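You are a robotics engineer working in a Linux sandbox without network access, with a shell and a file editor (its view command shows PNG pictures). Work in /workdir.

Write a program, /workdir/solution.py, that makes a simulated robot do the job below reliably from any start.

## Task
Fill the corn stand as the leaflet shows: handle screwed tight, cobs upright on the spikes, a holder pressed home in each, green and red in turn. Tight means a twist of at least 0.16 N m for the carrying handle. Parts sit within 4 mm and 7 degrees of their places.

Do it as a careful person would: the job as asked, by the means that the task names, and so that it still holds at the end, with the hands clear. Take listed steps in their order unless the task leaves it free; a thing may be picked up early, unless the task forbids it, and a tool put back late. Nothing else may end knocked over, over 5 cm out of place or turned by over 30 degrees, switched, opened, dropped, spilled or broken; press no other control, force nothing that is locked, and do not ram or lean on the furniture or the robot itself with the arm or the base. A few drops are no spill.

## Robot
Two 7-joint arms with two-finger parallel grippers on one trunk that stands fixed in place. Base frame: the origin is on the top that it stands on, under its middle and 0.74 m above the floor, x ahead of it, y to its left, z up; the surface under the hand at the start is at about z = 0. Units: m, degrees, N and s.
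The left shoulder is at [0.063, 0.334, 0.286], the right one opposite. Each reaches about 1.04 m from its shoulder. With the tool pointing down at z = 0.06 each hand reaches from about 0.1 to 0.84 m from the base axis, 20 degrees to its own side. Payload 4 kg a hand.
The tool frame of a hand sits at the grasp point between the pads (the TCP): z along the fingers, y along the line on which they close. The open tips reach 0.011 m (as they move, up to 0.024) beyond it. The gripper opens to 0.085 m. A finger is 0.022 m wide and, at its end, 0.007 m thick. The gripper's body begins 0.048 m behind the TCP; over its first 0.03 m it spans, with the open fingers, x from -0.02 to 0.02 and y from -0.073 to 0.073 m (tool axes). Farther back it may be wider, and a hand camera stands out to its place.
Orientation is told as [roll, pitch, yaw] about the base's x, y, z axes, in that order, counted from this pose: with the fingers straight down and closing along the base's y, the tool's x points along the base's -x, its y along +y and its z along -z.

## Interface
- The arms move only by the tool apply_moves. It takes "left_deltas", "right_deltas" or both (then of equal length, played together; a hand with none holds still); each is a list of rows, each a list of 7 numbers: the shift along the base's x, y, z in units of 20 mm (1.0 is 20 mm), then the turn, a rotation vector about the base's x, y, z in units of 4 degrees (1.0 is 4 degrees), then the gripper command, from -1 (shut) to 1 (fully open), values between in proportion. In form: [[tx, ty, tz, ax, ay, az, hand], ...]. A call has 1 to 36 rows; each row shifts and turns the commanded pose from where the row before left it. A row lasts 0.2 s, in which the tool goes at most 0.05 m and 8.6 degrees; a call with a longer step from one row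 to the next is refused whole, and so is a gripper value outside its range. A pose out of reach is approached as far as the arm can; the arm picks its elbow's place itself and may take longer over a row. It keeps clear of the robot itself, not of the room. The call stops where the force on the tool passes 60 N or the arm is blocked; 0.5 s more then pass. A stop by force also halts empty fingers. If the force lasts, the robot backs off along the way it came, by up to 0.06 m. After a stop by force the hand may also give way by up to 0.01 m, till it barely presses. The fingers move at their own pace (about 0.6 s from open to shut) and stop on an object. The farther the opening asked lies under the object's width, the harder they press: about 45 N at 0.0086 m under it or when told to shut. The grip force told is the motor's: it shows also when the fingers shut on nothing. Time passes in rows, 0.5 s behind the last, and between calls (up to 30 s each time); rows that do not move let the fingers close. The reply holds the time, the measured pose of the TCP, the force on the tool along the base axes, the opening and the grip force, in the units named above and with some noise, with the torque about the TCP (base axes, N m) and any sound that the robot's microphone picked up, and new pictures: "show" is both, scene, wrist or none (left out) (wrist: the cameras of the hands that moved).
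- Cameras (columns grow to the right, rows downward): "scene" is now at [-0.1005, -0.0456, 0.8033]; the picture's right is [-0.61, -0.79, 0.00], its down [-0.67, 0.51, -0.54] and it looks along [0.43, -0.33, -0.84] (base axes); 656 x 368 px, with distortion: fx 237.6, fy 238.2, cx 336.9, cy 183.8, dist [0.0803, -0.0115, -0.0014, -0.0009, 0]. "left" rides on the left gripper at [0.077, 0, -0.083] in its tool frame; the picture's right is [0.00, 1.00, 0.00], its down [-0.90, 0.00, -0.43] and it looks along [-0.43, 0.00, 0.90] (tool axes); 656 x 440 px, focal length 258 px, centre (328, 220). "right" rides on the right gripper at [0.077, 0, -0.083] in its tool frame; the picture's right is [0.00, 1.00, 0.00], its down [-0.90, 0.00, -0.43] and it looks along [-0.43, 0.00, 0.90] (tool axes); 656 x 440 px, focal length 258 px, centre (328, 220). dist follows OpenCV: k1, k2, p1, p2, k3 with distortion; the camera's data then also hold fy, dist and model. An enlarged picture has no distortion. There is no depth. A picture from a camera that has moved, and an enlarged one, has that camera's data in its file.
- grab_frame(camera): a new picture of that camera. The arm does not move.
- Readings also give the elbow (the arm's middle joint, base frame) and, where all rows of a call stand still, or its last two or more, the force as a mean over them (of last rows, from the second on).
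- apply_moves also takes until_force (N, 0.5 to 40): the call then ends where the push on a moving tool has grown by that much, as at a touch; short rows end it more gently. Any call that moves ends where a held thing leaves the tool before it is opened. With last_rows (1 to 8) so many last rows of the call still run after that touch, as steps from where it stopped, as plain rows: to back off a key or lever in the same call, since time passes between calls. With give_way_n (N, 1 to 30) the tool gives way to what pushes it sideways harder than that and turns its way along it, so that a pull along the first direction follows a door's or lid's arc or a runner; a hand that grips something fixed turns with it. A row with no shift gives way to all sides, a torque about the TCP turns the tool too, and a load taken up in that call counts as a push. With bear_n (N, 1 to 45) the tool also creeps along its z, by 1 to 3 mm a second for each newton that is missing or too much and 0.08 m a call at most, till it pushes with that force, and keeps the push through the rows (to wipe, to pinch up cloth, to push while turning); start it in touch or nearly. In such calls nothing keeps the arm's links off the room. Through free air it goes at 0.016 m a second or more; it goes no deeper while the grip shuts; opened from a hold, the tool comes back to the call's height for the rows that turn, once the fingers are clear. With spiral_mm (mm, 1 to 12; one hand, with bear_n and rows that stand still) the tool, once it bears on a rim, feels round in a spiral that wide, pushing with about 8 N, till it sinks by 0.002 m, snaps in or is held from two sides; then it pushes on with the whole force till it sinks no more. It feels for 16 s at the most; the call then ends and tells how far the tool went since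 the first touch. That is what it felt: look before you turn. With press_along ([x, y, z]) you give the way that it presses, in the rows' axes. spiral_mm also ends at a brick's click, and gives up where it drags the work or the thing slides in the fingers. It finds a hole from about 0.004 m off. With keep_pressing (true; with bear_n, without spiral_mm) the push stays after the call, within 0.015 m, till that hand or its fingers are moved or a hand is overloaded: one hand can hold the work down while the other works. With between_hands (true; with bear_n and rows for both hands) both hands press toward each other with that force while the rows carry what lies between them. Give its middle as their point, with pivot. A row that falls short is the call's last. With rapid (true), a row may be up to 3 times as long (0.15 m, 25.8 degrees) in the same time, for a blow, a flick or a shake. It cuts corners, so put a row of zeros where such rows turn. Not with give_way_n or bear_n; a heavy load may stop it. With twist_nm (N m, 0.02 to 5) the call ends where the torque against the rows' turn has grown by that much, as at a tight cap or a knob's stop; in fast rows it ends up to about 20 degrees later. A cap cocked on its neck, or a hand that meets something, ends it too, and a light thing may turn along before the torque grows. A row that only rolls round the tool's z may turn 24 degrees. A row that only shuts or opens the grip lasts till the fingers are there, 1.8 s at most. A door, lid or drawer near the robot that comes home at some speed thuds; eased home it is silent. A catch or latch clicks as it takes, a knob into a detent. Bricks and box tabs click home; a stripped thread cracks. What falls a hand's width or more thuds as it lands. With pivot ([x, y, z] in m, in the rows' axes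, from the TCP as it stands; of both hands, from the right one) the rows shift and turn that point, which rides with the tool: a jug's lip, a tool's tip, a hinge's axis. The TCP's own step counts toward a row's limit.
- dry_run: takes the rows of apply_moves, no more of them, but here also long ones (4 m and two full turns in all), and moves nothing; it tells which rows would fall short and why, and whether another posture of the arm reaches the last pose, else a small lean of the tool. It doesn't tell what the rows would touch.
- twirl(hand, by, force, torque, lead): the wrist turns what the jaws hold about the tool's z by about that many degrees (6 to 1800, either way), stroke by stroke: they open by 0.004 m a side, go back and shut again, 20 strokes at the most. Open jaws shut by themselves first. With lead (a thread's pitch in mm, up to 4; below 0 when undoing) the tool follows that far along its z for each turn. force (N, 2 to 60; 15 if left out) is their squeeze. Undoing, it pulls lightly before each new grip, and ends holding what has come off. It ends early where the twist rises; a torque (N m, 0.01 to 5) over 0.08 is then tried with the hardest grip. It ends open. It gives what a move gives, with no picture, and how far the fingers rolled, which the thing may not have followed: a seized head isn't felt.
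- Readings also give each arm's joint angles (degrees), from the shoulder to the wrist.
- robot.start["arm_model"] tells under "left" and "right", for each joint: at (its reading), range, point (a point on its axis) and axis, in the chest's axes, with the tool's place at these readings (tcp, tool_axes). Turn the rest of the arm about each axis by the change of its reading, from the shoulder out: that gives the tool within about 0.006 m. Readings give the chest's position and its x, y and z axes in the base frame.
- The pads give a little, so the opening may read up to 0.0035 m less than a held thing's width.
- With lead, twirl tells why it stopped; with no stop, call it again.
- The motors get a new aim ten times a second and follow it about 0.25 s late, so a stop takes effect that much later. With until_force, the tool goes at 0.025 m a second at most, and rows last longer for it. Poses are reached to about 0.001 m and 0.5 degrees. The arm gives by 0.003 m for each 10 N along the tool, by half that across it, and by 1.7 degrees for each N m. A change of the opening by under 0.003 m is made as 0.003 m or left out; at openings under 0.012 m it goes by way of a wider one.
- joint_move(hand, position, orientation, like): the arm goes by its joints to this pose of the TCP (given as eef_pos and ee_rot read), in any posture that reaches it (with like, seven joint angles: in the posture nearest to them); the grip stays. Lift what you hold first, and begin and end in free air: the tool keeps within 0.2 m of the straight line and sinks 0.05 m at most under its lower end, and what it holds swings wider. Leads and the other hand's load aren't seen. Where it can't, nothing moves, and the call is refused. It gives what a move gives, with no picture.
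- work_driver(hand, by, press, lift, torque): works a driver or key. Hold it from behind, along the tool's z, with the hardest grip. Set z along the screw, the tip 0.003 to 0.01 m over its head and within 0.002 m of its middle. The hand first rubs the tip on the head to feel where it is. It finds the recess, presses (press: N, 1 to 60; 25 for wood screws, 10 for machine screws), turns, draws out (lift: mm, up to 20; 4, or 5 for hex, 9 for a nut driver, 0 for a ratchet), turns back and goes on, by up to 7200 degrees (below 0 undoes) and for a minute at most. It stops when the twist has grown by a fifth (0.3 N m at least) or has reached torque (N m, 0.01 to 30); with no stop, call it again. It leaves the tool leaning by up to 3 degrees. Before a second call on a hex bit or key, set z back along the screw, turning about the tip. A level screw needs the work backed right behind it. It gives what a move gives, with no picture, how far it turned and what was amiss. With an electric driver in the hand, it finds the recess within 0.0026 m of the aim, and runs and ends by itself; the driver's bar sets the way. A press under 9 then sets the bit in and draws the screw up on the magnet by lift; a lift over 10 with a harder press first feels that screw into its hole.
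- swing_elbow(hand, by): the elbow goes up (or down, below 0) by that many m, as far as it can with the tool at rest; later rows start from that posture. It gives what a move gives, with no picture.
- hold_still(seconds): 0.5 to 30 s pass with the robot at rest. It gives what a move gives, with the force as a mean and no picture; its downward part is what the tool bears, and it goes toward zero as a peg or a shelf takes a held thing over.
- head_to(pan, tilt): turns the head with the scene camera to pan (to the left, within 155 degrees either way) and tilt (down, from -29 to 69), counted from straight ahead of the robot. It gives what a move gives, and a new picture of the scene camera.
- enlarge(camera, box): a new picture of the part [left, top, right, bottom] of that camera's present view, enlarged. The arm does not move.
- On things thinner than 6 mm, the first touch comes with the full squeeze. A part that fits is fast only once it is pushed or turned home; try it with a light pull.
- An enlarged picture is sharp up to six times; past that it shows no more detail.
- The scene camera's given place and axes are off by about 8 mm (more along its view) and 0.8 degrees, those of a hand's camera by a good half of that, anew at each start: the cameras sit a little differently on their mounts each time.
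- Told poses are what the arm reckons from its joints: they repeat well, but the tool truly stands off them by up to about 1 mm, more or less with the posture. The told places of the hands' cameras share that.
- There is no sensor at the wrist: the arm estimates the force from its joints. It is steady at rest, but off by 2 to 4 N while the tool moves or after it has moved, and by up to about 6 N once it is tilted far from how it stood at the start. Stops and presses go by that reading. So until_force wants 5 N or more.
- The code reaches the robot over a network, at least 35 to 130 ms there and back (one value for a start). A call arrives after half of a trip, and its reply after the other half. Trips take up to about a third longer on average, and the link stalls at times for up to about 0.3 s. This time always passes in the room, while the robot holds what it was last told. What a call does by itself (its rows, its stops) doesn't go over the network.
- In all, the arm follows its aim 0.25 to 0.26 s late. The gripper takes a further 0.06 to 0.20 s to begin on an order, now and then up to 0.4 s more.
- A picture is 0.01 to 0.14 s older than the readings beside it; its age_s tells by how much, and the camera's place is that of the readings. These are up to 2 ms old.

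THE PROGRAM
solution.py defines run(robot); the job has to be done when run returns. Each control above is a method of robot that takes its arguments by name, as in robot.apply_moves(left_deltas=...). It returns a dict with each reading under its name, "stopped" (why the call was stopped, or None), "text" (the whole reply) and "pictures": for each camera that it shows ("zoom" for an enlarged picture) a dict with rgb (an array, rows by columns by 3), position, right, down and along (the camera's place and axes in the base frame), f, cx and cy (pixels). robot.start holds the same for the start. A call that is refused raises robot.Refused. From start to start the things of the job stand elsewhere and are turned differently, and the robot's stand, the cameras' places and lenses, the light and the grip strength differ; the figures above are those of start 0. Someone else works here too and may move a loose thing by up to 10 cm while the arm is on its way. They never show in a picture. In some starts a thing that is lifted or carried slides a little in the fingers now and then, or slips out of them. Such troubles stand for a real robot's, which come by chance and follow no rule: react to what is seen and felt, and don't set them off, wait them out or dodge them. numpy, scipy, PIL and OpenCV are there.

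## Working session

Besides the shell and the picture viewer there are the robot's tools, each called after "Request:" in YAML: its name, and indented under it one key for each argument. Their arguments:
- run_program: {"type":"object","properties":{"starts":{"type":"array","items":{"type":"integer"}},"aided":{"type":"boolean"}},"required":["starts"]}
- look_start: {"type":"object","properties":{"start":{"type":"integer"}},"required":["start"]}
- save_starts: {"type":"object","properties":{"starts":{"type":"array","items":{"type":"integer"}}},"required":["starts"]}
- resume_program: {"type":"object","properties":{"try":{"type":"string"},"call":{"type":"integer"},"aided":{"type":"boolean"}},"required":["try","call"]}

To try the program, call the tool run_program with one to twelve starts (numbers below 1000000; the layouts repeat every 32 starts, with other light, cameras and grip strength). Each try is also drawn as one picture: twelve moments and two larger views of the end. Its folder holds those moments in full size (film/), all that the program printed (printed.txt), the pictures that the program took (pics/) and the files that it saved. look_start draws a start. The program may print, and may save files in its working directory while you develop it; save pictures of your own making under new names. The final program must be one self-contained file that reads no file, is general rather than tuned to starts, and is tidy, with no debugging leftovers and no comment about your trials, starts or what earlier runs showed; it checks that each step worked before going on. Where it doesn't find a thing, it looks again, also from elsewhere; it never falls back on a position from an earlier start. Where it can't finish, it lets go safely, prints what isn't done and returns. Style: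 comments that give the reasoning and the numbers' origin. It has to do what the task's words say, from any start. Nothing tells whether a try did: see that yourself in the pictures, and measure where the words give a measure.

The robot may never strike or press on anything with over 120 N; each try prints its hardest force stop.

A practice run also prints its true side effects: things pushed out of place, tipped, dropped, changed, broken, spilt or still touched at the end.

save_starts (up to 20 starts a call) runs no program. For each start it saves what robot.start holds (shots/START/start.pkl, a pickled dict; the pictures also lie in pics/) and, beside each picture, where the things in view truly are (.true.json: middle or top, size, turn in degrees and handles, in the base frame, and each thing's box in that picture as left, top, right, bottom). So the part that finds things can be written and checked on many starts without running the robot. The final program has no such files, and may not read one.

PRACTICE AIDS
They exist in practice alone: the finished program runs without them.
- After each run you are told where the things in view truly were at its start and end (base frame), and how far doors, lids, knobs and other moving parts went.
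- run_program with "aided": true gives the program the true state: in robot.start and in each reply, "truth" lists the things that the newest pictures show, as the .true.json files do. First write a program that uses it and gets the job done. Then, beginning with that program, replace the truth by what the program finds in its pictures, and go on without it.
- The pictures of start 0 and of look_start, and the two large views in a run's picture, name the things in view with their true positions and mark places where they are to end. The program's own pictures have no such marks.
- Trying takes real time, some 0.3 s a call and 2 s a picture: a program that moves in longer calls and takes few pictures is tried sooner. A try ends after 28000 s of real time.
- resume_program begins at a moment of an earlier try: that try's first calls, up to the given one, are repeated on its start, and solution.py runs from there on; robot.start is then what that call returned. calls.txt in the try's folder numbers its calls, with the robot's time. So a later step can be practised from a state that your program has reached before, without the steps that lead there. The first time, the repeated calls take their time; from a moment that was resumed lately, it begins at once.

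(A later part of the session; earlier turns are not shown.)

Request:
run_program:
  starts: [5047,5048,5049,5050,5051,5052,5053,5054,5055,5056]

```text
start 5047: the program ran to its end; ended at 1356 s after 587 calls; force stops 0; side effects: none; picture: runs/062_start5047/film.png
truly, at the start (base frame, m): corn stand middle [0.31, -0.37, 0.02], turned -90.0 degrees; corn cob middle [0.201, -0.044, 0.038], turned -90.0 degrees; corn cob middle [0.202, -0.112, 0.038], turned -50.0 degrees; corn cob middle [0.202, -0.18, 0.038], turned -10.0 degrees; corn cob middle [0.283, -0.044, 0.038], turned 30.0 degrees; corn cob middle [0.284, -0.18, 0.038], turned 70.0 degrees; corn cob middle [0.365, -0.043, 0.038], turned 110.0 degrees; corn cob middle [0.366, -0.111, 0.038], turned 150.0 degrees; corn cob middle [0.366, -0.179, 0.038], turned -170.0 degrees; carrying handle middle [0.37, -0.61, 0.101], turned 90.0 degrees; green corn holder middle [0.15, -0.447, 0.01], turned -43.0 degrees; green corn holder middle [0.122, -0.592, 0.01], turned -154.0 degrees; green corn holder middle [0.193, -0.624, 0.01], turned -71.0 degrees; green corn holder middle [0.438, -0.708, 0.01], turned -177.0 degrees; red corn holder middle [0.125, -0.708, 0.01], turned 164.0 degrees; red corn holder middle [0.204, -0.526, 0.01], turned -62.0 degrees
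truly, at the end (base frame, m): corn stand middle [0.31, -0.37, 0.02], turned -90.0 degrees; corn cob middle [0.255, -0.314, 0.042], turned -155.0 degrees; corn cob middle [0.389, -0.369, 0.042], turned -145.0 degrees; corn cob middle [0.366, -0.425, 0.042], turned -10.0 degrees; corn cob middle [0.31, -0.291, 0.042], turned 55.0 degrees; corn cob middle [0.366, -0.315, 0.042], turned 71.0 degrees; corn cob middle [0.311, -0.448, 0.042], turned 45.0 degrees; corn cob middle [0.232, -0.37, 0.042], turned -40.0 degrees; corn cob middle [0.255, -0.425, 0.042], turned -165.0 degrees; carrying handle middle [0.31, -0.37, 0.093], turned 118.0 degrees; green corn holder middle [0.311, -0.448, 0.085], turned -77.0 degrees; green corn holder middle [0.232, -0.37, 0.085], turned 101.0 degrees; green corn holder middle [0.31, -0.291, 0.085], turned 62.0 degrees; green corn holder middle [0.389, -0.369, 0.085], turned -61.0 degrees; red corn holder middle [0.255, -0.314, 0.085], turned 89.0 degrees; red corn holder middle [0.366, -0.425, 0.085], turned -104.0 degrees
Trouble: the green part slipped out of the fingers
Done: the handle is tight, and all cobs and holders show in their places.

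start 5048: the program ran to its end; ended at 1306 s after 561 calls; force stops 0; side effects: none; picture: runs/062_start5048/film.png
truly, at the start (base frame, m): corn stand middle [0.273, -0.369, 0.02], turned -90.0 degrees; corn cob middle [0.219, -0.048, 0.038], turned -87.0 degrees; corn cob middle [0.223, -0.116, 0.038], turned -47.0 degrees; corn cob middle [0.226, -0.184, 0.038], turned -7.0 degrees; corn cob middle [0.301, -0.044, 0.038], turned 33.0 degrees; corn cob middle [0.308, -0.18, 0.038], turned 73.0 degrees; corn cob middle [0.383, -0.04, 0.038], turned 113.0 degrees; corn cob middle [0.386, -0.108, 0.038], turned 153.0 degrees; corn cob middle [0.39, -0.176, 0.038], turned -167.0 degrees; carrying handle middle [0.38, -0.605, 0.101], turned 85.0 degrees; green corn holder middle [0.114, -0.66, 0.01], turned -136.0 degrees; green corn holder middle [0.428, -0.42, 0.01], turned 164.0 degrees; green corn holder middle [0.137, -0.733, 0.01], turned 142.0 degrees; green corn holder middle [0.476, -0.622, 0.01], turned -35.0 degrees; red corn holder middle [0.453, -0.298, 0.01], turned -151.0 degrees; red corn holder middle [0.489, -0.375, 0.01], turned -7.0 degrees
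truly, at the end (base frame, m): corn stand middle [0.273, -0.369, 0.02], turned -90.0 degrees; corn cob middle [0.351, -0.367, 0.042], turned -137.0 degrees; corn cob middle [0.274, -0.446, 0.042], turned -152.0 degrees; corn cob middle [0.329, -0.423, 0.042], turned -68.0 degrees; corn cob middle [0.327, -0.313, 0.042], turned 33.0 degrees; corn cob middle [0.272, -0.29, 0.042], turned 48.0 degrees; corn cob middle [0.218, -0.425, 0.042], turned 92.0 degrees; corn cob middle [0.217, -0.314, 0.042], turned 133.0 degrees; corn cob middle [0.195, -0.368, 0.042], turned 168.0 degrees; carrying handle middle [0.273, -0.369, 0.093], turned 147.0 degrees; green corn holder middle [0.351, -0.367, 0.085], turned 32.0 degrees; green corn holder middle [0.272, -0.29, 0.085], turned 86.0 degrees; green corn holder middle [0.195, -0.368, 0.085], turned 67.0 degrees; green corn holder middle [0.274, -0.446, 0.086], turned 11.0 degrees; red corn holder middle [0.217, -0.314, 0.085], turned 102.0 degrees; red corn holder middle [0.327, -0.313, 0.085], turned 80.0 degrees
Trouble: the green part slipped out of the fingers
Trouble: the red part slipped out of the fingers
Done: the handle is tight, and all cobs and holders show in their places.

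start 5049: the program ran to its end; ended at 1218 s after 549 calls; force stops 0; side effects: none; picture: runs/062_start5049/film.png
truly, at the start (base frame, m): corn stand middle [0.363, -0.569, 0.02], turned 177.0 degrees; corn cob middle [0.243, -0.25, 0.038], turned -92.0 degrees; corn cob middle [0.24, -0.318, 0.038], turned -52.0 degrees; corn cob middle [0.238, -0.386, 0.038], turned -12.0 degrees; corn cob middle [0.325, -0.253, 0.038], turned 28.0 degrees; corn cob middle [0.32, -0.389, 0.038], turned 68.0 degrees; corn cob middle [0.407, -0.257, 0.038], turned 108.0 degrees; corn cob middle [0.404, -0.325, 0.038], turned 148.0 degrees; corn cob middle [0.402, -0.393, 0.038], turned -172.0 degrees; carrying handle middle [0.37, -0.81, 0.101], turned 90.0 degrees; green corn holder middle [0.366, -0.701, 0.01], turned 63.0 degrees; green corn holder middle [0.215, -0.817, 0.01], turned -155.0 degrees; green corn holder middle [0.472, -0.752, 0.01], turned -36.0 degrees; green corn holder middle [0.103, -0.902, 0.01], turned -132.0 degrees; red corn holder middle [0.42, -0.778, 0.01], turned 109.0 degrees; red corn holder middle [0.362, -0.984, 0.01], turned -76.0 degrees
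truly, at the end (base frame, m): corn stand middle [0.363, -0.569, 0.02], turned 177.0 degrees; corn cob middle [0.369, -0.491, 0.042], turned -87.0 degrees; corn cob middle [0.442, -0.573, 0.042], turned 2.0 degrees; corn cob middle [0.422, -0.517, 0.042], turned 42.0 degrees; corn cob middle [0.286, -0.565, 0.042], turned -36.0 degrees; corn cob middle [0.311, -0.512, 0.042], turned -16.0 degrees; corn cob middle [0.416, -0.628, 0.042], turned 63.0 degrees; corn cob middle [0.305, -0.622, 0.042], turned 94.0 degrees; corn cob middle [0.36, -0.648, 0.042], turned -177.0 degrees; carrying handle middle [0.363, -0.569, 0.093], turned 153.0 degrees; green corn holder middle [0.442, -0.573, 0.085], turned 58.0 degrees; green corn holder middle [0.36, -0.648, 0.085], turned 178.0 degrees; green corn holder middle [0.369, -0.491, 0.085], turned 42.0 degrees; green corn holder middle [0.286, -0.565, 0.085], turned -119.0 degrees; red corn holder middle [0.416, -0.628, 0.085], turned -138.0 degrees; red corn holder middle [0.305, -0.622, 0.085], turned -121.0 degrees
Trouble: the green part is not where it was seen
Done: the handle is tight, and all cobs and holders show in their places.

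start 5050: the program ran to its end; ended at 1158 s after 497 calls; force stops 0; side effects: none; picture: runs/062_start5050/film.png
truly, at the start (base frame, m): corn stand middle [0.31, -0.37, 0.02], turned -90.0 degrees; corn cob middle [0.281, -0.04, 0.038], turned -93.0 degrees; corn cob middle [0.278, -0.108, 0.038], turned -53.0 degrees; corn cob middle [0.274, -0.176, 0.038], turned -13.0 degrees; corn cob middle [0.363, -0.044, 0.038], turned 27.0 degrees; corn cob middle [0.356, -0.18, 0.038], turned 67.0 degrees; corn cob middle [0.445, -0.048, 0.038], turned 107.0 degrees; corn cob middle [0.441, -0.116, 0.038], turned 147.0 degrees; corn cob middle [0.438, -0.184, 0.038], turned -173.0 degrees; carrying handle middle [0.37, -0.61, 0.101], turned 90.0 degrees; green corn holder middle [0.436, -0.58, 0.01], turned 109.0 degrees; green corn holder middle [0.114, -0.422, 0.01], turned 176.0 degrees; green corn holder middle [0.508, -0.634, 0.01], turned 153.0 degrees; green corn holder middle [0.465, -0.494, 0.01], turned -49.0 degrees; red corn holder middle [0.16, -0.534, 0.01], turned -27.0 degrees; red corn holder middle [0.06, -0.506, 0.01], turned 135.0 degrees
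truly, at the end (base frame, m): corn stand middle [0.31, -0.37, 0.02], turned -90.0 degrees; corn cob middle [0.232, -0.371, 0.042], turned 47.0 degrees; corn cob middle [0.389, -0.371, 0.042], turned -138.0 degrees; corn cob middle [0.366, -0.426, 0.042], turned -104.0 degrees; corn cob middle [0.31, -0.448, 0.042], turned -27.0 degrees; corn cob middle [0.366, -0.315, 0.042], turned 67.0 degrees; corn cob middle [0.256, -0.314, 0.042], turned 42.0 degrees; corn cob middle [0.255, -0.425, 0.042], turned -178.0 degrees; corn cob middle [0.311, -0.292, 0.042], turned -133.0 degrees; carrying handle middle [0.31, -0.37, 0.093], turned 103.0 degrees; green corn holder middle [0.311, -0.292, 0.085], turned 60.0 degrees; green corn holder middle [0.389, -0.371, 0.085], turned -71.0 degrees; green corn holder middle [0.31, -0.448, 0.085], turned -101.0 degrees; green corn holder middle [0.232, -0.371, 0.085], turned -102.0 degrees; red corn holder middle [0.366, -0.426, 0.085], turned -92.0 degrees; red corn holder middle [0.255, -0.425, 0.085], turned -144.0 degrees
Done: the handle is tight, and all cobs and holders show in their places.

start 5051: the program ran to its end; ended at 1214 s after 546 calls; force stops 0; side effects: none; picture: runs/062_start5051/film.png
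truly, at the start (base frame, m): corn stand middle [0.328, -0.585, 0.02], turned -91.0 degrees; corn cob middle [0.199, -0.253, 0.038], turned -89.0 degrees; corn cob middle [0.201, -0.321, 0.038], turned -49.0 degrees; corn cob middle [0.203, -0.389, 0.038], turned -9.0 degrees; corn cob middle [0.281, -0.251, 0.038], turned 31.0 degrees; corn cob middle [0.285, -0.387, 0.038], turned 71.0 degrees; corn cob middle [0.363, -0.248, 0.038], turned 111.0 degrees; corn cob middle [0.365, -0.316, 0.038], turned 151.0 degrees; corn cob middle [0.367, -0.384, 0.038], turned -169.0 degrees; carrying handle middle [0.37, -0.81, 0.101], turned 90.0 degrees; green corn holder middle [0.185, -0.775, 0.01], turned 113.0 degrees; green corn holder middle [0.305, -0.962, 0.01], turned 4.0 degrees; green corn holder middle [0.454, -0.853, 0.01], turned -94.0 degrees; green corn holder middle [0.438, -0.778, 0.01], turned 154.0 degrees; red corn holder middle [0.475, -0.528, 0.01], turned 52.0 degrees; red corn holder middle [0.357, -0.967, 0.01], turned 133.0 degrees
truly, at the end (base frame, m): corn stand middle [0.328, -0.585, 0.02], turned -91.0 degrees; corn cob middle [0.385, -0.53, 0.042], turned -124.0 degrees; corn cob middle [0.383, -0.641, 0.042], turned -170.0 degrees; corn cob middle [0.407, -0.586, 0.042], turned -23.0 degrees; corn cob middle [0.33, -0.506, 0.042], turned 91.0 degrees; corn cob middle [0.327, -0.663, 0.042], turned 102.0 degrees; corn cob middle [0.274, -0.529, 0.042], turned 67.0 degrees; corn cob middle [0.272, -0.639, 0.042], turned 151.0 degrees; corn cob middle [0.249, -0.584, 0.042], turned -174.0 degrees; carrying handle middle [0.328, -0.585, 0.093], turned 73.0 degrees; green corn holder middle [0.249, -0.584, 0.085], turned -115.0 degrees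; green corn holder middle [0.407, -0.586, 0.085], turned 118.0 degrees; green corn holder middle [0.33, -0.506, 0.085], turned 31.0 degrees; green corn holder middle [0.327, -0.663, 0.085], turned -138.0 degrees; red corn holder middle [0.385, -0.53, 0.085], turned 58.0 degrees; red corn holder middle [0.274, -0.529, 0.085], turned -129.0 degrees
Trouble: the fingers shut on nothing
Done: the handle is tight, and all cobs and holders show in their places.

start 5052: the program ran to its end; ended at 1178 s after 543 calls; force stops 0; side effects: none; picture: runs/062_start5052/film.png
truly, at the start (base frame, m): corn stand middle [0.31, -0.57, 0.02], turned -90.0 degrees; corn cob middle [0.226, -0.25, 0.038], turned -93.0 degrees; corn cob middle [0.222, -0.318, 0.038], turned -53.0 degrees; corn cob middle [0.219, -0.385, 0.038], turned -13.0 degrees; corn cob middle [0.308, -0.254, 0.038], turned 27.0 degrees; corn cob middle [0.301, -0.389, 0.038], turned 67.0 degrees; corn cob middle [0.39, -0.258, 0.038], turned 107.0 degrees; corn cob middle [0.386, -0.326, 0.038], turned 147.0 degrees; corn cob middle [0.383, -0.393, 0.038], turned -173.0 degrees; carrying handle middle [0.37, -0.81, 0.101], turned 90.0 degrees; green corn holder middle [0.477, -0.503, 0.01], turned 0.0 degrees; green corn holder middle [0.473, -0.63, 0.01], turned -117.0 degrees; green corn holder middle [0.459, -0.783, 0.01], turned 82.0 degrees; green corn holder middle [0.111, -0.875, 0.01], turned -131.0 degrees; red corn holder middle [0.186, -0.904, 0.01], turned -64.0 degrees; red corn holder middle [0.116, -0.705, 0.01], turned -177.0 degrees
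truly, at the end (base frame, m): corn stand middle [0.31, -0.569, 0.02], turned -90.0 degrees; corn cob middle [0.366, -0.513, 0.042], turned -128.0 degrees; corn cob middle [0.365, -0.625, 0.042], turned -173.0 degrees; corn cob middle [0.389, -0.569, 0.042], turned -28.0 degrees; corn cob middle [0.255, -0.625, 0.042], turned 42.0 degrees; corn cob middle [0.311, -0.647, 0.042], turned 77.0 degrees; corn cob middle [0.311, -0.491, 0.042], turned 67.0 degrees; corn cob middle [0.233, -0.57, 0.042], turned 143.0 degrees; corn cob middle [0.256, -0.513, 0.042], turned 143.0 degrees; carrying handle middle [0.31, -0.569, 0.093], turned 152.0 degrees; green corn holder middle [0.311, -0.647, 0.085], turned -138.0 degrees; green corn holder middle [0.311, -0.491, 0.085], turned 50.0 degrees; green corn holder middle [0.389, -0.569, 0.085], turned 58.0 degrees; green corn holder middle [0.233, -0.57, 0.085], turned -128.0 degrees; red corn holder middle [0.366, -0.513, 0.085], turned 59.0 degrees; red corn holder middle [0.365, -0.625, 0.085], turned -154.0 degrees
Trouble: the red part slipped out of the fingers
Done: the handle is tight, and all cobs and holders show in their places.

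start 5053: the program ran to its end; ended at 1422 s after 594 calls; force stops 0; side effects: none; picture: runs/062_start5053/film.png
truly, at the start (base frame, m): corn stand middle [0.285, -0.377, 0.02], turned 87.0 degrees; corn cob middle [0.163, -0.064, 0.038], turned -90.0 degrees; corn cob middle [0.163, -0.132, 0.038], turned -50.0 degrees; corn cob middle [0.164, -0.2, 0.038], turned -10.0 degrees; corn cob middle [0.245, -0.064, 0.038], turned 30.0 degrees; corn cob middle [0.246, -0.2, 0.038], turned 70.0 degrees; corn cob middle [0.327, -0.064, 0.038], turned 110.0 degrees; corn cob middle [0.327, -0.132, 0.038], turned 150.0 degrees; corn cob middle [0.328, -0.2, 0.038], turned -170.0 degrees; carrying handle middle [0.37, -0.61, 0.101], turned 90.0 degrees; green corn holder middle [0.479, -0.552, 0.01], turned 75.0 degrees; green corn holder middle [0.288, -0.811, 0.01], turned -123.0 degrees; green corn holder middle [0.477, -0.498, 0.01], turned -111.0 degrees; green corn holder middle [0.058, -0.499, 0.01], turned 175.0 degrees; red corn holder middle [0.159, -0.647, 0.01], turned 7.0 degrees; red corn holder middle [0.282, -0.757, 0.01], turned -116.0 degrees
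truly, at the end (base frame, m): corn stand middle [0.285, -0.377, 0.02], turned 88.0 degrees; corn cob middle [0.343, -0.323, 0.042], turned -135.0 degrees; corn cob middle [0.339, -0.435, 0.042], turned -149.0 degrees; corn cob middle [0.364, -0.38, 0.042], turned -30.0 degrees; corn cob middle [0.289, -0.298, 0.042], turned 20.0 degrees; corn cob middle [0.283, -0.455, 0.042], turned 41.0 degrees; corn cob middle [0.228, -0.431, 0.042], turned 90.0 degrees; corn cob middle [0.232, -0.319, 0.042], turned -65.0 degrees; corn cob middle [0.207, -0.374, 0.042], turned 165.0 degrees; carrying handle middle [0.285, -0.377, 0.093], turned 97.0 degrees; green corn holder middle [0.207, -0.374, 0.085], turned -97.0 degrees; green corn holder middle [0.283, -0.455, 0.085], turned -99.0 degrees; green corn holder middle [0.289, -0.298, 0.085], turned 89.0 degrees; green corn holder middle [0.364, -0.38, 0.085], turned -72.0 degrees; red corn holder middle [0.228, -0.43, 0.085], turned -120.0 degrees; red corn holder middle [0.343, -0.323, 0.085], turned 51.0 degrees
Trouble: the fingers shut on nothing
Trouble: found no way to set the part down
Done: the handle is tight, and all cobs and holders show in their places.

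start 5054: the program ran to its end; ended at 1491 s after 636 calls; force stops 0; side effects: none; picture: runs/062_start5054/film.png
truly, at the start (base frame, m): corn stand middle [0.31, -0.37, 0.02], turned -90.0 degrees; corn cob middle [0.278, -0.055, 0.038], turned -87.0 degrees; corn cob middle [0.282, -0.123, 0.038], turned -47.0 degrees; corn cob middle [0.286, -0.191, 0.038], turned -7.0 degrees; corn cob middle [0.36, -0.05, 0.038], turned 33.0 degrees; corn cob middle [0.367, -0.186, 0.038], turned 73.0 degrees; corn cob middle [0.442, -0.046, 0.038], turned 113.0 degrees; corn cob middle [0.445, -0.114, 0.038], turned 153.0 degrees; corn cob middle [0.449, -0.182, 0.038], turned -167.0 degrees; carrying handle middle [0.37, -0.61, 0.101], turned 90.0 degrees; green corn holder middle [0.042, -0.489, 0.01], turned 172.0 degrees; green corn holder middle [0.152, -0.478, 0.01], turned 127.0 degrees; green corn holder middle [0.458, -0.587, 0.01], turned 66.0 degrees; green corn holder middle [0.463, -0.733, 0.01], turned -116.0 degrees; red corn holder middle [0.134, -0.402, 0.01], turned -106.0 degrees; red corn holder middle [0.256, -0.633, 0.033], turned 54.0 degrees
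truly, at the end (base frame, m): corn stand middle [0.31, -0.37, 0.02], turned -90.0 degrees; corn cob middle [0.232, -0.37, 0.042], turned 38.0 degrees; corn cob middle [0.366, -0.425, 0.042], turned -152.0 degrees; corn cob middle [0.255, -0.314, 0.042], turned -36.0 degrees; corn cob middle [0.255, -0.426, 0.042], turned -17.0 degrees; corn cob middle [0.311, -0.291, 0.042], turned -13.0 degrees; corn cob middle [0.311, -0.448, 0.042], turned 29.0 degrees; corn cob middle [0.388, -0.37, 0.042], turned 98.0 degrees; corn cob middle [0.365, -0.315, 0.042], turned -122.0 degrees; carrying handle middle [0.31, -0.37, 0.093], turned -148.0 degrees; green corn holder middle [0.311, -0.291, 0.086], turned 90.0 degrees; green corn holder middle [0.232, -0.37, 0.085], turned -118.0 degrees; green corn holder middle [0.388, -0.37, 0.085], turned -70.0 degrees; green corn holder middle [0.311, -0.448, 0.085], turned -72.0 degrees; red corn holder middle [0.366, -0.425, 0.085], turned -95.0 degrees; red corn holder middle [0.365, -0.315, 0.085], turned 83.0 degrees
Trouble: the handle part slipped out of the fingers
Trouble: the fingers shut on nothing
Trouble: the fingers shut on nothing
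Done: the handle is tight, and all cobs and holders show in their places.

start 5055: the program ran to its end; ended at 1300 s after 546 calls; force stops 0; side effects: none; picture: runs/062_start5055/film.png
truly, at the start (base frame, m): corn stand middle [0.253, -0.382, 0.02], turned -5.0 degrees; corn cob middle [0.238, -0.046, 0.038], turned -96.0 degrees; corn cob middle [0.232, -0.113, 0.038], turned -56.0 degrees; corn cob middle [0.225, -0.181, 0.038], turned -16.0 degrees; corn cob middle [0.32, -0.054, 0.038], turned 24.0 degrees; corn cob middle [0.306, -0.189, 0.038], turned 64.0 degrees; corn cob middle [0.402, -0.062, 0.038], turned 104.0 degrees; corn cob middle [0.395, -0.13, 0.038], turned 144.0 degrees; corn cob middle [0.388, -0.198, 0.038], turned -176.0 degrees; carrying handle middle [0.37, -0.61, 0.101], turned 90.0 degrees; green corn holder middle [0.146, -0.672, 0.01], turned -114.0 degrees; green corn holder middle [0.533, -0.634, 0.01], turned 165.0 degrees; green corn holder middle [0.456, -0.446, 0.01], turned 107.0 degrees; green corn holder middle [0.204, -0.774, 0.01], turned -50.0 degrees; red corn holder middle [0.42, -0.628, 0.01], turned 112.0 degrees; red corn holder middle [0.415, -0.347, 0.01], turned -69.0 degrees
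truly, at the end (base frame, m): corn stand middle [0.253, -0.382, 0.02], turned -5.0 degrees; corn cob middle [0.26, -0.304, 0.042], turned -165.0 degrees; corn cob middle [0.304, -0.443, 0.042], turned -171.0 degrees; corn cob middle [0.246, -0.461, 0.042], turned -136.0 degrees; corn cob middle [0.313, -0.332, 0.042], turned -30.0 degrees; corn cob middle [0.331, -0.389, 0.042], turned 59.0 degrees; corn cob middle [0.203, -0.322, 0.042], turned 99.0 degrees; corn cob middle [0.193, -0.433, 0.042], turned 140.0 degrees; corn cob middle [0.176, -0.376, 0.042], turned 173.0 degrees; carrying handle middle [0.253, -0.382, 0.093], turned 92.0 degrees; green corn holder middle [0.176, -0.376, 0.085], turned 71.0 degrees; green corn holder middle [0.26, -0.304, 0.085], turned 95.0 degrees; green corn holder middle [0.246, -0.461, 0.085], turned -139.0 degrees; green corn holder middle [0.331, -0.389, 0.085], turned -72.0 degrees; red corn holder middle [0.193, -0.433, 0.085], turned -140.0 degrees; red corn holder middle [0.304, -0.443, 0.085], turned -72.0 degrees
Done: the handle is tight, and all cobs and holders show in their places.

start 5056: the program ran to its end; ended at 1272 s after 569 calls; force stops 0; side effects: none; picture: runs/062_start5056/film.png
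truly, at the start (base frame, m): corn stand middle [0.338, -0.382, 0.02], turned -5.0 degrees; corn cob middle [0.192, -0.054, 0.038], turned -88.0 degrees; corn cob middle [0.194, -0.122, 0.038], turned -48.0 degrees; corn cob middle [0.197, -0.19, 0.038], turned -8.0 degrees; corn cob middle [0.274, -0.051, 0.038], turned 32.0 degrees; corn cob middle [0.279, -0.187, 0.038], turned 72.0 degrees; corn cob middle [0.356, -0.048, 0.038], turned 112.0 degrees; corn cob middle [0.358, -0.116, 0.038], turned 152.0 degrees; corn cob middle [0.361, -0.184, 0.038], turned -168.0 degrees; carrying handle middle [0.37, -0.61, 0.101], turned 90.0 degrees; green corn holder middle [0.078, -0.517, 0.01], turned -102.0 degrees; green corn holder middle [0.171, -0.395, 0.01], turned -7.0 degrees; green corn holder middle [0.48, -0.603, 0.01], turned -100.0 degrees; green corn holder middle [0.089, -0.445, 0.01], turned -148.0 degrees; red corn holder middle [0.164, -0.63, 0.01], turned -171.0 degrees; red corn holder middle [0.14, -0.724, 0.01], turned 161.0 degrees
truly, at the end (base frame, m): corn stand middle [0.338, -0.382, 0.02], turned -5.0 degrees; corn cob middle [0.288, -0.321, 0.042], turned -148.0 degrees; corn cob middle [0.399, -0.331, 0.042], turned -93.0 degrees; corn cob middle [0.416, -0.389, 0.042], turned 17.0 degrees; corn cob middle [0.346, -0.304, 0.042], turned -98.0 degrees; corn cob middle [0.388, -0.442, 0.042], turned 62.0 degrees; corn cob middle [0.332, -0.46, 0.042], turned 122.0 degrees; corn cob middle [0.278, -0.433, 0.042], turned 162.0 degrees; corn cob middle [0.261, -0.375, 0.042], turned 137.0 degrees; carrying handle middle [0.338, -0.382, 0.093], turned 103.0 degrees; green corn holder middle [0.261, -0.375, 0.085], turned 100.0 degrees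; green corn holder middle [0.346, -0.304, 0.085], turned 54.0 degrees; green corn holder middle [0.416, -0.389, 0.085], turned -72.0 degrees; green corn holder middle [0.332, -0.46, 0.085], turned -81.0 degrees; red corn holder middle [0.399, -0.331, 0.085], turned 36.0 degrees; red corn holder middle [0.288, -0.321, 0.085], turned 117.0 degrees
Done: the handle is tight, and all cobs and holders show in their places.
```

Request:
run_program:
  starts: [5057,5058,5059,5060,5061,5062,5063,5064,5065,5066]

```text
start 5057: the program ran to its end; ended at 1227 s after 563 calls; force stops 0; side effects: none; picture: runs/063_start5057/film.png
truly, at the start (base frame, m): corn stand middle [0.31, -0.57, 0.02], turned -90.0 degrees; corn cob middle [0.278, -0.256, 0.038], turned -92.0 degrees; corn cob middle [0.276, -0.324, 0.038], turned -52.0 degrees; corn cob middle [0.274, -0.391, 0.038], turned -12.0 degrees; corn cob middle [0.36, -0.258, 0.038], turned 28.0 degrees; corn cob middle [0.356, -0.394, 0.038], turned 68.0 degrees; corn cob middle [0.442, -0.26, 0.038], turned 108.0 degrees; corn cob middle [0.44, -0.328, 0.038], turned 148.0 degrees; corn cob middle [0.438, -0.396, 0.038], turned -172.0 degrees; carrying handle middle [0.37, -0.81, 0.101], turned 90.0 degrees; green corn holder middle [0.473, -0.525, 0.01], turned 3.0 degrees; green corn holder middle [0.117, -0.941, 0.01], turned -118.0 degrees; green corn holder middle [0.141, -0.812, 0.01], turned -114.0 degrees; green corn holder middle [0.453, -0.775, 0.01], turned -45.0 degrees; red corn holder middle [0.255, -0.832, 0.033], turned -144.0 degrees; red corn holder middle [0.31, -0.939, 0.01], turned 57.0 degrees
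truly, at the end (base frame, m): corn stand middle [0.31, -0.571, 0.02], turned -90.0 degrees; corn cob middle [0.389, -0.571, 0.042], turned -167.0 degrees; corn cob middle [0.366, -0.626, 0.042], turned -142.0 degrees; corn cob middle [0.366, -0.515, 0.042], turned 28.0 degrees; corn cob middle [0.31, -0.649, 0.042], turned -24.0 degrees; corn cob middle [0.311, -0.493, 0.042], turned 29.0 degrees; corn cob middle [0.255, -0.516, 0.042], turned 64.0 degrees; corn cob middle [0.255, -0.627, 0.042], turned 178.0 degrees; corn cob middle [0.232, -0.572, 0.042], turned -176.0 degrees; carrying handle middle [0.31, -0.571, 0.093], turned 63.0 degrees; green corn holder middle [0.31, -0.649, 0.085], turned -122.0 degrees; green corn holder middle [0.311, -0.493, 0.085], turned 23.0 degrees; green corn holder middle [0.232, -0.572, 0.085], turned -128.0 degrees; green corn holder middle [0.389, -0.571, 0.085], turned 51.0 degrees; red corn holder middle [0.255, -0.516, 0.085], turned -69.0 degrees; red corn holder middle [0.255, -0.627, 0.085], turned -136.0 degrees
Trouble: the fingers shut on nothing
Done: the handle is tight, and all cobs and holders show in their places.

start 5058: the program ran to its end; ended at 1238 s after 546 calls; force stops 0; side effects: none; picture: runs/063_start5058/film.png
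truly, at the start (base frame, m): corn stand middle [0.31, -0.37, 0.02], turned -90.0 degrees; corn cob middle [0.203, -0.042, 0.038], turned -89.0 degrees; corn cob middle [0.204, -0.11, 0.038], turned -49.0 degrees; corn cob middle [0.206, -0.178, 0.038], turned -9.0 degrees; corn cob middle [0.285, -0.041, 0.038], turned 31.0 degrees; corn cob middle [0.288, -0.177, 0.038], turned 71.0 degrees; corn cob middle [0.367, -0.039, 0.038], turned 111.0 degrees; corn cob middle [0.368, -0.107, 0.038], turned 151.0 degrees; corn cob middle [0.37, -0.175, 0.038], turned -169.0 degrees; carrying handle middle [0.37, -0.61, 0.101], turned 90.0 degrees; green corn holder middle [0.144, -0.463, 0.01], turned -147.0 degrees; green corn holder middle [0.513, -0.568, 0.01], turned -100.0 degrees; green corn holder middle [0.152, -0.686, 0.01], turned -122.0 degrees; green corn holder middle [0.128, -0.556, 0.01], turned -166.0 degrees; red corn holder middle [0.061, -0.519, 0.01], turned -101.0 degrees; red corn holder middle [0.152, -0.392, 0.01], turned 142.0 degrees
truly, at the end (base frame, m): corn stand middle [0.31, -0.37, 0.02], turned -90.0 degrees; corn cob middle [0.311, -0.292, 0.042], turned -94.0 degrees; corn cob middle [0.389, -0.37, 0.042], turned -144.0 degrees; corn cob middle [0.366, -0.426, 0.042], turned 7.0 degrees; corn cob middle [0.311, -0.448, 0.042], turned -34.0 degrees; corn cob middle [0.366, -0.315, 0.042], turned 72.0 degrees; corn cob middle [0.255, -0.425, 0.042], turned 117.0 degrees; corn cob middle [0.233, -0.369, 0.042], turned -39.0 degrees; corn cob middle [0.255, -0.315, 0.042], turned 127.0 degrees; carrying handle middle [0.31, -0.37, 0.093], turned 103.0 degrees; green corn holder middle [0.389, -0.37, 0.085], turned -72.0 degrees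; green corn holder middle [0.233, -0.369, 0.085], turned 91.0 degrees; green corn holder middle [0.311, -0.448, 0.085], turned -114.0 degrees; green corn holder middle [0.311, -0.292, 0.085], turned 78.0 degrees; red corn holder middle [0.366, -0.315, 0.085], turned -52.0 degrees; red corn holder middle [0.366, -0.426, 0.085], turned -72.0 degrees
Trouble: the red part slipped out of the fingers
Done: the handle is tight, and all cobs and holders show in their places.

start 5059: the program ran to its end; ended at 1270 s after 575 calls; force stops 0; side effects: none; picture: runs/063_start5059/film.png
truly, at the start (base frame, m): corn stand middle [0.31, -0.57, 0.02], turned -90.0 degrees; corn cob middle [0.238, -0.237, 0.038], turned -90.0 degrees; corn cob middle [0.238, -0.305, 0.038], turned -50.0 degrees; corn cob middle [0.238, -0.373, 0.038], turned -10.0 degrees; corn cob middle [0.32, -0.237, 0.038], turned 30.0 degrees; corn cob middle [0.32, -0.373, 0.038], turned 70.0 degrees; corn cob middle [0.402, -0.237, 0.038], turned 110.0 degrees; corn cob middle [0.402, -0.305, 0.038], turned 150.0 degrees; corn cob middle [0.402, -0.373, 0.038], turned -170.0 degrees; carrying handle middle [0.37, -0.81, 0.101], turned 90.0 degrees; green corn holder middle [0.146, -0.626, 0.01], turned -60.0 degrees; green corn holder middle [0.222, -0.948, 0.01], turned -62.0 degrees; green corn holder middle [0.079, -0.79, 0.01], turned -143.0 degrees; green corn holder middle [0.297, -0.739, 0.033], turned 130.0 degrees; red corn holder middle [0.465, -0.597, 0.01], turned -34.0 degrees; red corn holder middle [0.082, -0.704, 0.01], turned -172.0 degrees
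truly, at the end (base frame, m): corn stand middle [0.311, -0.57, 0.02], turned -90.0 degrees; corn cob middle [0.366, -0.514, 0.042], turned -125.0 degrees; corn cob middle [0.367, -0.625, 0.042], turned -20.0 degrees; corn cob middle [0.389, -0.57, 0.042], turned -25.0 degrees; corn cob middle [0.255, -0.626, 0.042], turned 30.0 degrees; corn cob middle [0.311, -0.649, 0.042], turned 80.0 degrees; corn cob middle [0.311, -0.492, 0.042], turned 69.0 degrees; corn cob middle [0.233, -0.57, 0.042], turned 145.0 degrees; corn cob middle [0.256, -0.514, 0.042], turned 145.0 degrees; carrying handle middle [0.311, -0.57, 0.093], turned 148.0 degrees; green corn holder middle [0.311, -0.649, 0.085], turned -125.0 degrees; green corn holder middle [0.311, -0.492, 0.085], turned 20.0 degrees; green corn holder middle [0.233, -0.57, 0.085], turned -128.0 degrees; green corn holder middle [0.389, -0.57, 0.085], turned 56.0 degrees; red corn holder middle [0.256, -0.514, 0.085], turned 22.0 degrees; red corn holder middle [0.366, -0.514, 0.085], turned 42.0 degrees
Trouble: the green part is not where it was seen
Done: the handle is tight, and all cobs and holders show in their places.

start 5060: the program ran to its end; ended at 1222 s after 544 calls; force stops 0; side effects: none; picture: runs/063_start5060/film.png
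truly, at the start (base frame, m): corn stand middle [0.308, -0.366, 0.02], turned -90.0 degrees; corn cob middle [0.277, -0.06, 0.038], turned -88.0 degrees; corn cob middle [0.28, -0.128, 0.038], turned -48.0 degrees; corn cob middle [0.283, -0.196, 0.038], turned -8.0 degrees; corn cob middle [0.359, -0.056, 0.038], turned 32.0 degrees; corn cob middle [0.365, -0.192, 0.038], turned 72.0 degrees; corn cob middle [0.441, -0.053, 0.038], turned 112.0 degrees; corn cob middle [0.444, -0.121, 0.038], turned 152.0 degrees; corn cob middle [0.447, -0.189, 0.038], turned -168.0 degrees; carrying handle middle [0.37, -0.61, 0.101], turned 90.0 degrees; green corn holder middle [0.468, -0.531, 0.01], turned -89.0 degrees; green corn holder middle [0.475, -0.393, 0.01], turned 179.0 degrees; green corn holder middle [0.377, -0.773, 0.01], turned -126.0 degrees; red corn holder middle [0.305, -0.542, 0.033], turned 90.0 degrees; red corn holder middle [0.24, -0.811, 0.01], turned -110.0 degrees; red corn holder middle [0.09, -0.717, 0.01], turned 148.0 degrees
truly, at the end (base frame, m): corn stand middle [0.308, -0.366, 0.02], turned -90.0 degrees; corn cob middle [0.23, -0.366, 0.042], turned 52.0 degrees; corn cob middle [0.387, -0.366, 0.042], turned -133.0 degrees; corn cob middle [0.364, -0.422, 0.042], turned -98.0 degrees; corn cob middle [0.365, -0.311, 0.042], turned 32.0 degrees; corn cob middle [0.308, -0.445, 0.042], turned 18.0 degrees; corn cob middle [0.254, -0.31, 0.042], turned 48.0 degrees; corn cob middle [0.253, -0.421, 0.042], turned -173.0 degrees; corn cob middle [0.309, -0.287, 0.042], turned -127.0 degrees; carrying handle middle [0.308, -0.366, 0.093], turned 156.0 degrees; green corn holder middle [0.387, -0.366, 0.085], turned -60.0 degrees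; green corn holder middle [0.308, -0.445, 0.085], turned -89.0 degrees; green corn holder middle [0.309, -0.287, 0.085], turned 62.0 degrees; green corn holder middle [0.23, -0.366, 0.085], turned -112.0 degrees; red corn holder middle [0.365, -0.311, 0.085], turned 105.0 degrees; red corn holder middle [0.254, -0.31, 0.085], turned 105.0 degrees
Trouble: the fingers shut on nothing
Done: the handle is tight, and all cobs and holders show in their places.

start 5061: the program ran to its end; ended at 1382 s after 591 calls; force stops 0; side effects: none; picture: runs/063_start5061/film.png
truly, at the start (base frame, m): corn stand middle [0.09, -0.634, 0.02], turned -90.0 degrees; corn cob middle [0.198, -0.297, 0.038], turned -98.0 degrees; corn cob middle [0.188, -0.364, 0.038], turned -58.0 degrees; corn cob middle [0.279, -0.309, 0.038], turned 22.0 degrees; corn cob middle [0.259, -0.443, 0.038], turned 62.0 degrees; corn cob middle [0.36, -0.321, 0.038], turned 102.0 degrees; corn cob middle [0.35, -0.388, 0.038], turned 142.0 degrees; corn cob middle [0.34, -0.455, 0.038], turned -178.0 degrees; carrying handle middle [0.32, -0.86, 0.101], turned 90.0 degrees; green corn holder middle [0.247, -0.537, 0.01], turned -116.0 degrees; green corn holder middle [0.316, -0.655, 0.01], turned 100.0 degrees; green corn holder middle [0.377, -0.724, 0.01], turned 104.0 degrees; green corn holder middle [0.341, -1.022, 0.01], turned 77.0 degrees; red corn holder middle [0.288, -0.719, 0.01], turned 82.0 degrees; red corn holder middle [0.269, -0.993, 0.01], turned -75.0 degrees; red corn holder middle [0.414, -0.614, 0.01], turned -7.0 degrees
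truly, at the end (base frame, m): corn stand middle [0.09, -0.634, 0.02], turned -90.0 degrees; corn cob middle [0.09, -0.556, 0.042], turned -179.0 degrees; corn cob middle [0.012, -0.635, 0.042], turned 107.0 degrees; corn cob middle [0.035, -0.69, 0.042], turned -36.0 degrees; corn cob middle [0.146, -0.689, 0.042], turned -43.0 degrees; corn cob middle [0.09, -0.713, 0.042], turned 12.0 degrees; corn cob middle [0.146, -0.579, 0.042], turned 57.0 degrees; corn cob middle [0.169, -0.633, 0.042], turned 101.0 degrees; corn cob middle [0.035, -0.579, 0.042], turned 111.0 degrees; carrying handle middle [0.09, -0.634, 0.093], turned 124.0 degrees; green corn holder middle [0.09, -0.556, 0.085], turned 166.0 degrees; green corn holder middle [0.09, -0.713, 0.085], turned 5.0 degrees; green corn holder middle [0.012, -0.635, 0.085], turned -149.0 degrees; green corn holder middle [0.169, -0.633, 0.085], turned 50.0 degrees; red corn holder middle [0.146, -0.689, 0.085], turned 6.0 degrees; red corn holder middle [0.035, -0.579, 0.085], turned 174.0 degrees
Trouble: the fingers shut on nothing
Trouble: found no cob part
Done: the handle is tight, and all cobs and holders show in their places.

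start 5062: the program ran to its end; ended at 1250 s after 537 calls; force stops 0; side effects: none; picture: runs/063_start5062/film.png
truly, at the start (base frame, m): corn stand middle [0.31, -0.57, 0.02], turned -90.0 degrees; corn cob middle [0.219, -0.254, 0.038], turned -90.0 degrees; corn cob middle [0.218, -0.322, 0.038], turned -50.0 degrees; corn cob middle [0.218, -0.39, 0.038], turned -10.0 degrees; corn cob middle [0.301, -0.255, 0.038], turned 30.0 degrees; corn cob middle [0.3, -0.391, 0.038], turned 70.0 degrees; corn cob middle [0.383, -0.255, 0.038], turned 110.0 degrees; corn cob middle [0.382, -0.323, 0.038], turned 150.0 degrees; corn cob middle [0.382, -0.391, 0.038], turned -170.0 degrees; carrying handle middle [0.37, -0.81, 0.101], turned 90.0 degrees; green corn holder middle [0.462, -0.627, 0.01], turned -71.0 degrees; green corn holder middle [0.472, -0.834, 0.01], turned -36.0 degrees; green corn holder middle [0.335, -0.702, 0.01], turned -67.0 degrees; green corn holder middle [0.244, -0.982, 0.01], turned -32.0 degrees; red corn holder middle [0.458, -0.526, 0.01], turned 38.0 degrees; red corn holder middle [0.097, -0.598, 0.01], turned 70.0 degrees
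truly, at the end (base frame, m): corn stand middle [0.31, -0.57, 0.02], turned -90.0 degrees; corn cob middle [0.365, -0.516, 0.042], turned -125.0 degrees; corn cob middle [0.366, -0.626, 0.042], turned -20.0 degrees; corn cob middle [0.388, -0.571, 0.042], turned -24.0 degrees; corn cob middle [0.255, -0.626, 0.042], turned 45.0 degrees; corn cob middle [0.31, -0.649, 0.042], turned 80.0 degrees; corn cob middle [0.311, -0.493, 0.042], turned 70.0 degrees; corn cob middle [0.255, -0.516, 0.042], turned 85.0 degrees; corn cob middle [0.232, -0.571, 0.042], turned -145.0 degrees; carrying handle middle [0.31, -0.57, 0.093], turned 68.0 degrees; green corn holder middle [0.31, -0.649, 0.085], turned -120.0 degrees; green corn holder middle [0.388, -0.571, 0.085], turned -87.0 degrees; green corn holder middle [0.232, -0.571, 0.085], turned -107.0 degrees; green corn holder middle [0.311, -0.493, 0.085], turned 22.0 degrees; red corn holder middle [0.255, -0.626, 0.085], turned -131.0 degrees; red corn holder middle [0.366, -0.626, 0.085], turned -128.0 degrees
Done: the handle is tight, and all cobs and holders show in their places.

start 5063: the program ran to its end; ended at 1180 s after 527 calls; force stops 0; side effects: none; picture: runs/063_start5063/film.png
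truly, at the start (base frame, m): corn stand middle [0.31, -0.57, 0.02], turned -90.0 degrees; corn cob middle [0.274, -0.243, 0.038], turned -92.0 degrees; corn cob middle [0.271, -0.311, 0.038], turned -52.0 degrees; corn cob middle [0.268, -0.379, 0.038], turned -12.0 degrees; corn cob middle [0.356, -0.247, 0.038], turned 28.0 degrees; corn cob middle [0.35, -0.383, 0.038], turned 68.0 degrees; corn cob middle [0.438, -0.25, 0.038], turned 108.0 degrees; corn cob middle [0.435, -0.318, 0.038], turned 148.0 degrees; corn cob middle [0.432, -0.386, 0.038], turned -172.0 degrees; carrying handle middle [0.37, -0.81, 0.101], turned 90.0 degrees; green corn holder middle [0.139, -0.727, 0.01], turned -176.0 degrees; green corn holder middle [0.476, -0.609, 0.01], turned -121.0 degrees; green corn holder middle [0.167, -0.81, 0.01], turned 38.0 degrees; green corn holder middle [0.307, -0.954, 0.01], turned -55.0 degrees; red corn holder middle [0.464, -0.52, 0.01], turned -145.0 degrees; red corn holder middle [0.472, -0.691, 0.01], turned 73.0 degrees
truly, at the end (base frame, m): corn stand middle [0.31, -0.57, 0.02], turned -90.0 degrees; corn cob middle [0.388, -0.57, 0.042], turned -167.0 degrees; corn cob middle [0.365, -0.625, 0.042], turned -139.0 degrees; corn cob middle [0.365, -0.515, 0.042], turned 12.0 degrees; corn cob middle [0.231, -0.571, 0.042], turned -106.0 degrees; corn cob middle [0.31, -0.649, 0.042], turned 79.0 degrees; corn cob middle [0.254, -0.515, 0.042], turned 62.0 degrees; corn cob middle [0.309, -0.492, 0.042], turned 108.0 degrees; corn cob middle [0.254, -0.626, 0.042], turned -142.0 degrees; carrying handle middle [0.31, -0.57, 0.093], turned 113.0 degrees; green corn holder middle [0.231, -0.571, 0.085], turned -112.0 degrees;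 green corn holder middle [0.388, -0.57, 0.085], turned 59.0 degrees; green corn holder middle [0.309, -0.492, 0.085], turned 32.0 degrees; green corn holder middle [0.31, -0.649, 0.085], turned -125.0 degrees; red corn holder middle [0.365, -0.625, 0.086], turned 37.0 degrees; red corn holder middle [0.365, -0.515, 0.085], turned 49.0 degrees
Done: the handle is tight, and all cobs and holders show in their places.

start 5064: the program ran to its end; ended at 1419 s after 588 calls; force stops 0; side effects: none; picture: runs/063_start5064/film.png
truly, at the start (base frame, m): corn stand middle [0.26, -0.37, 0.02], turned -90.0 degrees; corn cob middle [0.16, -0.064, 0.038], turned -89.0 degrees; corn cob middle [0.161, -0.132, 0.038], turned -49.0 degrees; corn cob middle [0.161, -0.2, 0.038], turned -9.0 degrees; corn cob middle [0.242, -0.063, 0.038], turned 31.0 degrees; corn cob middle [0.243, -0.199, 0.038], turned 71.0 degrees; corn cob middle [0.324, -0.062, 0.038], turned 111.0 degrees; corn cob middle [0.325, -0.13, 0.038], turned 151.0 degrees; corn cob middle [0.325, -0.198, 0.038], turned -169.0 degrees; carrying handle middle [0.32, -0.61, 0.101], turned 90.0 degrees; green corn holder middle [0.06, -0.705, 0.01], turned -168.0 degrees; green corn holder middle [0.414, -0.415, 0.01], turned 154.0 degrees; green corn holder middle [0.088, -0.541, 0.01], turned -134.0 degrees; red corn holder middle [0.354, -0.742, 0.01], turned -35.0 degrees; red corn holder middle [0.04, -0.601, 0.01], turned 163.0 degrees; red corn holder middle [0.406, -0.564, 0.01], turned -65.0 degrees
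truly, at the end (base frame, m): corn stand middle [0.26, -0.37, 0.02], turned -90.0 degrees; corn cob middle [0.338, -0.371, 0.042], turned -125.0 degrees; corn cob middle [0.26, -0.292, 0.042], turned -94.0 degrees; corn cob middle [0.205, -0.315, 0.042], turned -40.0 degrees; corn cob middle [0.205, -0.426, 0.042], turned 6.0 degrees; corn cob middle [0.316, -0.315, 0.042], turned 51.0 degrees; corn cob middle [0.26, -0.449, 0.042], turned 130.0 degrees; corn cob middle [0.316, -0.426, 0.042], turned 150.0 degrees; corn cob middle [0.182, -0.37, 0.042], turned 165.0 degrees; carrying handle middle [0.26, -0.37, 0.093], turned 162.0 degrees; green corn holder middle [0.26, -0.449, 0.085], turned -150.0 degrees; green corn holder middle [0.338, -0.371, 0.085], turned 140.0 degrees; green corn holder middle [0.26, -0.292, 0.085], turned 101.0 degrees; green corn holder middle [0.182, -0.37, 0.086], turned 72.0 degrees; red corn holder middle [0.205, -0.315, 0.085], turned 98.0 degrees; red corn holder middle [0.316, -0.315, 0.085], turned 70.0 degrees
Trouble: the cob part slipped out of the fingers
Done: the handle is tight, and all cobs and holders show in their places.

start 5065: the program ran to its end; ended at 1232 s after 529 calls; force stops 0; side effects: none; picture: runs/063_start5065/film.png
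truly, at the start (base frame, m): corn stand middle [0.31, -0.57, 0.02], turned -90.0 degrees; corn cob middle [0.279, -0.267, 0.038], turned -89.0 degrees; corn cob middle [0.28, -0.335, 0.038], turned -49.0 degrees; corn cob middle [0.28, -0.403, 0.038], turned -9.0 degrees; corn cob middle [0.361, -0.266, 0.038], turned 31.0 degrees; corn cob middle [0.362, -0.402, 0.038], turned 71.0 degrees; corn cob middle [0.443, -0.265, 0.038], turned 111.0 degrees; corn cob middle [0.444, -0.333, 0.038], turned 151.0 degrees; corn cob middle [0.444, -0.401, 0.038], turned -169.0 degrees; carrying handle middle [0.363, -0.798, 0.101], turned 87.0 degrees; green corn holder middle [0.472, -0.756, 0.01], turned -43.0 degrees; green corn holder middle [0.141, -0.96, 0.01], turned -51.0 degrees; green corn holder middle [0.065, -0.678, 0.01], turned -92.0 degrees; green corn holder middle [0.464, -0.864, 0.01], turned -63.0 degrees; red corn holder middle [0.481, -0.58, 0.01], turned 64.0 degrees; red corn holder middle [0.482, -0.658, 0.01], turned -101.0 degrees
truly, at the end (base frame, m): corn stand middle [0.31, -0.57, 0.02], turned -90.0 degrees; corn cob middle [0.366, -0.515, 0.042], turned -124.0 degrees; corn cob middle [0.389, -0.57, 0.042], turned -76.0 degrees; corn cob middle [0.311, -0.649, 0.042], turned 20.0 degrees; corn cob middle [0.256, -0.626, 0.042], turned 46.0 degrees; corn cob middle [0.256, -0.516, 0.042], turned 56.0 degrees; corn cob middle [0.366, -0.626, 0.042], turned -10.0 degrees; corn cob middle [0.232, -0.571, 0.042], turned 146.0 degrees; corn cob middle [0.311, -0.493, 0.042], turned 151.0 degrees; carrying handle middle [0.31, -0.57, 0.093], turned 144.0 degrees; green corn holder middle [0.311, -0.649, 0.085], turned -121.0 degrees; green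 corn holder middle [0.311, -0.493, 0.085], turned 38.0 degrees; green corn holder middle [0.389, -0.57, 0.085], turned -102.0 degrees; green corn holder middle [0.232, -0.571, 0.085], turned -161.0 degrees; red corn holder middle [0.366, -0.515, 0.085], turned 50.0 degrees; red corn holder middle [0.366, -0.626, 0.085], turned -140.0 degrees
Trouble: found no cob part
Done: the handle is tight, and all cobs and holders show in their places.

start 5066: the program ran to its end; ended at 1218 s after 510 calls; force stops 0; side effects: none; picture: runs/063_start5066/film.png
truly, at the start (base frame, m): corn stand middle [0.205, -0.58, 0.02], turned 178.0 degrees; corn cob middle [0.218, -0.26, 0.038], turned -84.0 degrees; corn cob middle [0.225, -0.328, 0.038], turned -44.0 degrees; corn cob middle [0.233, -0.395, 0.038], turned -4.0 degrees; corn cob middle [0.3, -0.251, 0.038], turned 36.0 degrees; corn cob middle [0.314, -0.386, 0.038], turned 76.0 degrees; corn cob middle [0.381, -0.242, 0.038], turned 116.0 degrees; corn cob middle [0.388, -0.31, 0.038], turned 156.0 degrees; corn cob middle [0.396, -0.378, 0.038], turned -164.0 degrees; carrying handle middle [0.37, -0.81, 0.101], turned 90.0 degrees; green corn holder middle [0.44, -0.58, 0.01], turned 121.0 degrees; green corn holder middle [0.123, -0.757, 0.01], turned -155.0 degrees; green corn holder middle [0.207, -0.746, 0.01], turned 178.0 degrees; green corn holder middle [0.468, -0.852, 0.01], turned 122.0 degrees; red corn holder middle [0.381, -0.53, 0.01], turned -51.0 degrees; red corn holder middle [0.406, -0.64, 0.01], turned -52.0 degrees
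truly, at the end (base frame, m): corn stand middle [0.205, -0.58, 0.02], turned 179.0 degrees; corn cob middle [0.284, -0.582, 0.042], turned -169.0 degrees; corn cob middle [0.259, -0.638, 0.042], turned -119.0 degrees; corn cob middle [0.204, -0.659, 0.042], turned 1.0 degrees; corn cob middle [0.262, -0.526, 0.042], turned -29.0 degrees; corn cob middle [0.149, -0.635, 0.042], turned 106.0 degrees; corn cob middle [0.207, -0.502, 0.042], turned 76.0 degrees; corn cob middle [0.128, -0.579, 0.042], turned -4.0 degrees; corn cob middle [0.152, -0.524, 0.042], turned 121.0 degrees; carrying handle middle [0.205, -0.58, 0.093], turned 45.0 degrees; green corn holder middle [0.128, -0.579, 0.085], turned -149.0 degrees; green corn holder middle [0.204, -0.659, 0.085], turned -119.0 degrees; green corn holder middle [0.284, -0.582, 0.085], turned 15.0 degrees; green corn holder middle [0.207, -0.502, 0.085], turned 52.0 degrees; red corn holder middle [0.259, -0.638, 0.085], turned -134.0 degrees; red corn holder middle [0.152, -0.524, 0.085], turned 58.0 degrees
Done: the handle is tight, and all cobs and holders show in their places.
```

```bash
cd /workdir && python - <<'E'
import cv2,glob,numpy as np
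ims=[]
for s in range(5047,5067):
    fs=sorted(glob.glob(f'runs/06[23]_start{s}/pics/*.png'))
    im=cv2.imread(fs[-1]); im=cv2.resize(im,(394,264))
    cv2.putText(im,f'{s}',(5,18),0,0.6,(255,255,255),2)
    ims.append(im)
cv2.imwrite('/tmp/ends.png',np.vstack([np.hstack(ims[i:i+5]) for i in range(0,20,5)]))
E
cat runs/06[123]_*/printed.txt | sort | uniq -c; echo; grep -l slipped runs/06[123]_*/printed.txt | wc -l; cmp solution.py runs/063_start5066/solution.py && echo same; ls runs/063_start5066/pics | tail -8; cat $(ls runs/063_start5066/pics/*.json | tail -1) | tr -d '\n ' | cut -c1-600
```

```text
     32 Done: the handle is tight, and all cobs and holders show in their places.
      2 Trouble: found no cob part
      1 Trouble: found no way to set the part down
      2 Trouble: the cob part slipped out of the fingers
      9 Trouble: the fingers shut on nothing
      2 Trouble: the green part is not where it was seen
      2 Trouble: the green part slipped out of the fingers
      1 Trouble: the hand met something on its way down
      1 Trouble: the handle part slipped out of the fingers
      7 Trouble: the red part slipped out of the fingers

9
same
540_zoom.json
540_zoom.png
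541_zoom.json
541_zoom.png
558_zoom.json
558_zoom.png
560_zoom.json
560_zoom.png
{"position":[0.2057,-0.5812,0.3599],"right":[-0.4975,-0.8675,0.0004],"down":[-0.8354,0.4793,0.2691],"along":[-0.2336,0.1336,-0.9632],"f":499.4,"cx":329.9,"cy":387.7,"age_s":0.102}
```

View /tmp/ends.png

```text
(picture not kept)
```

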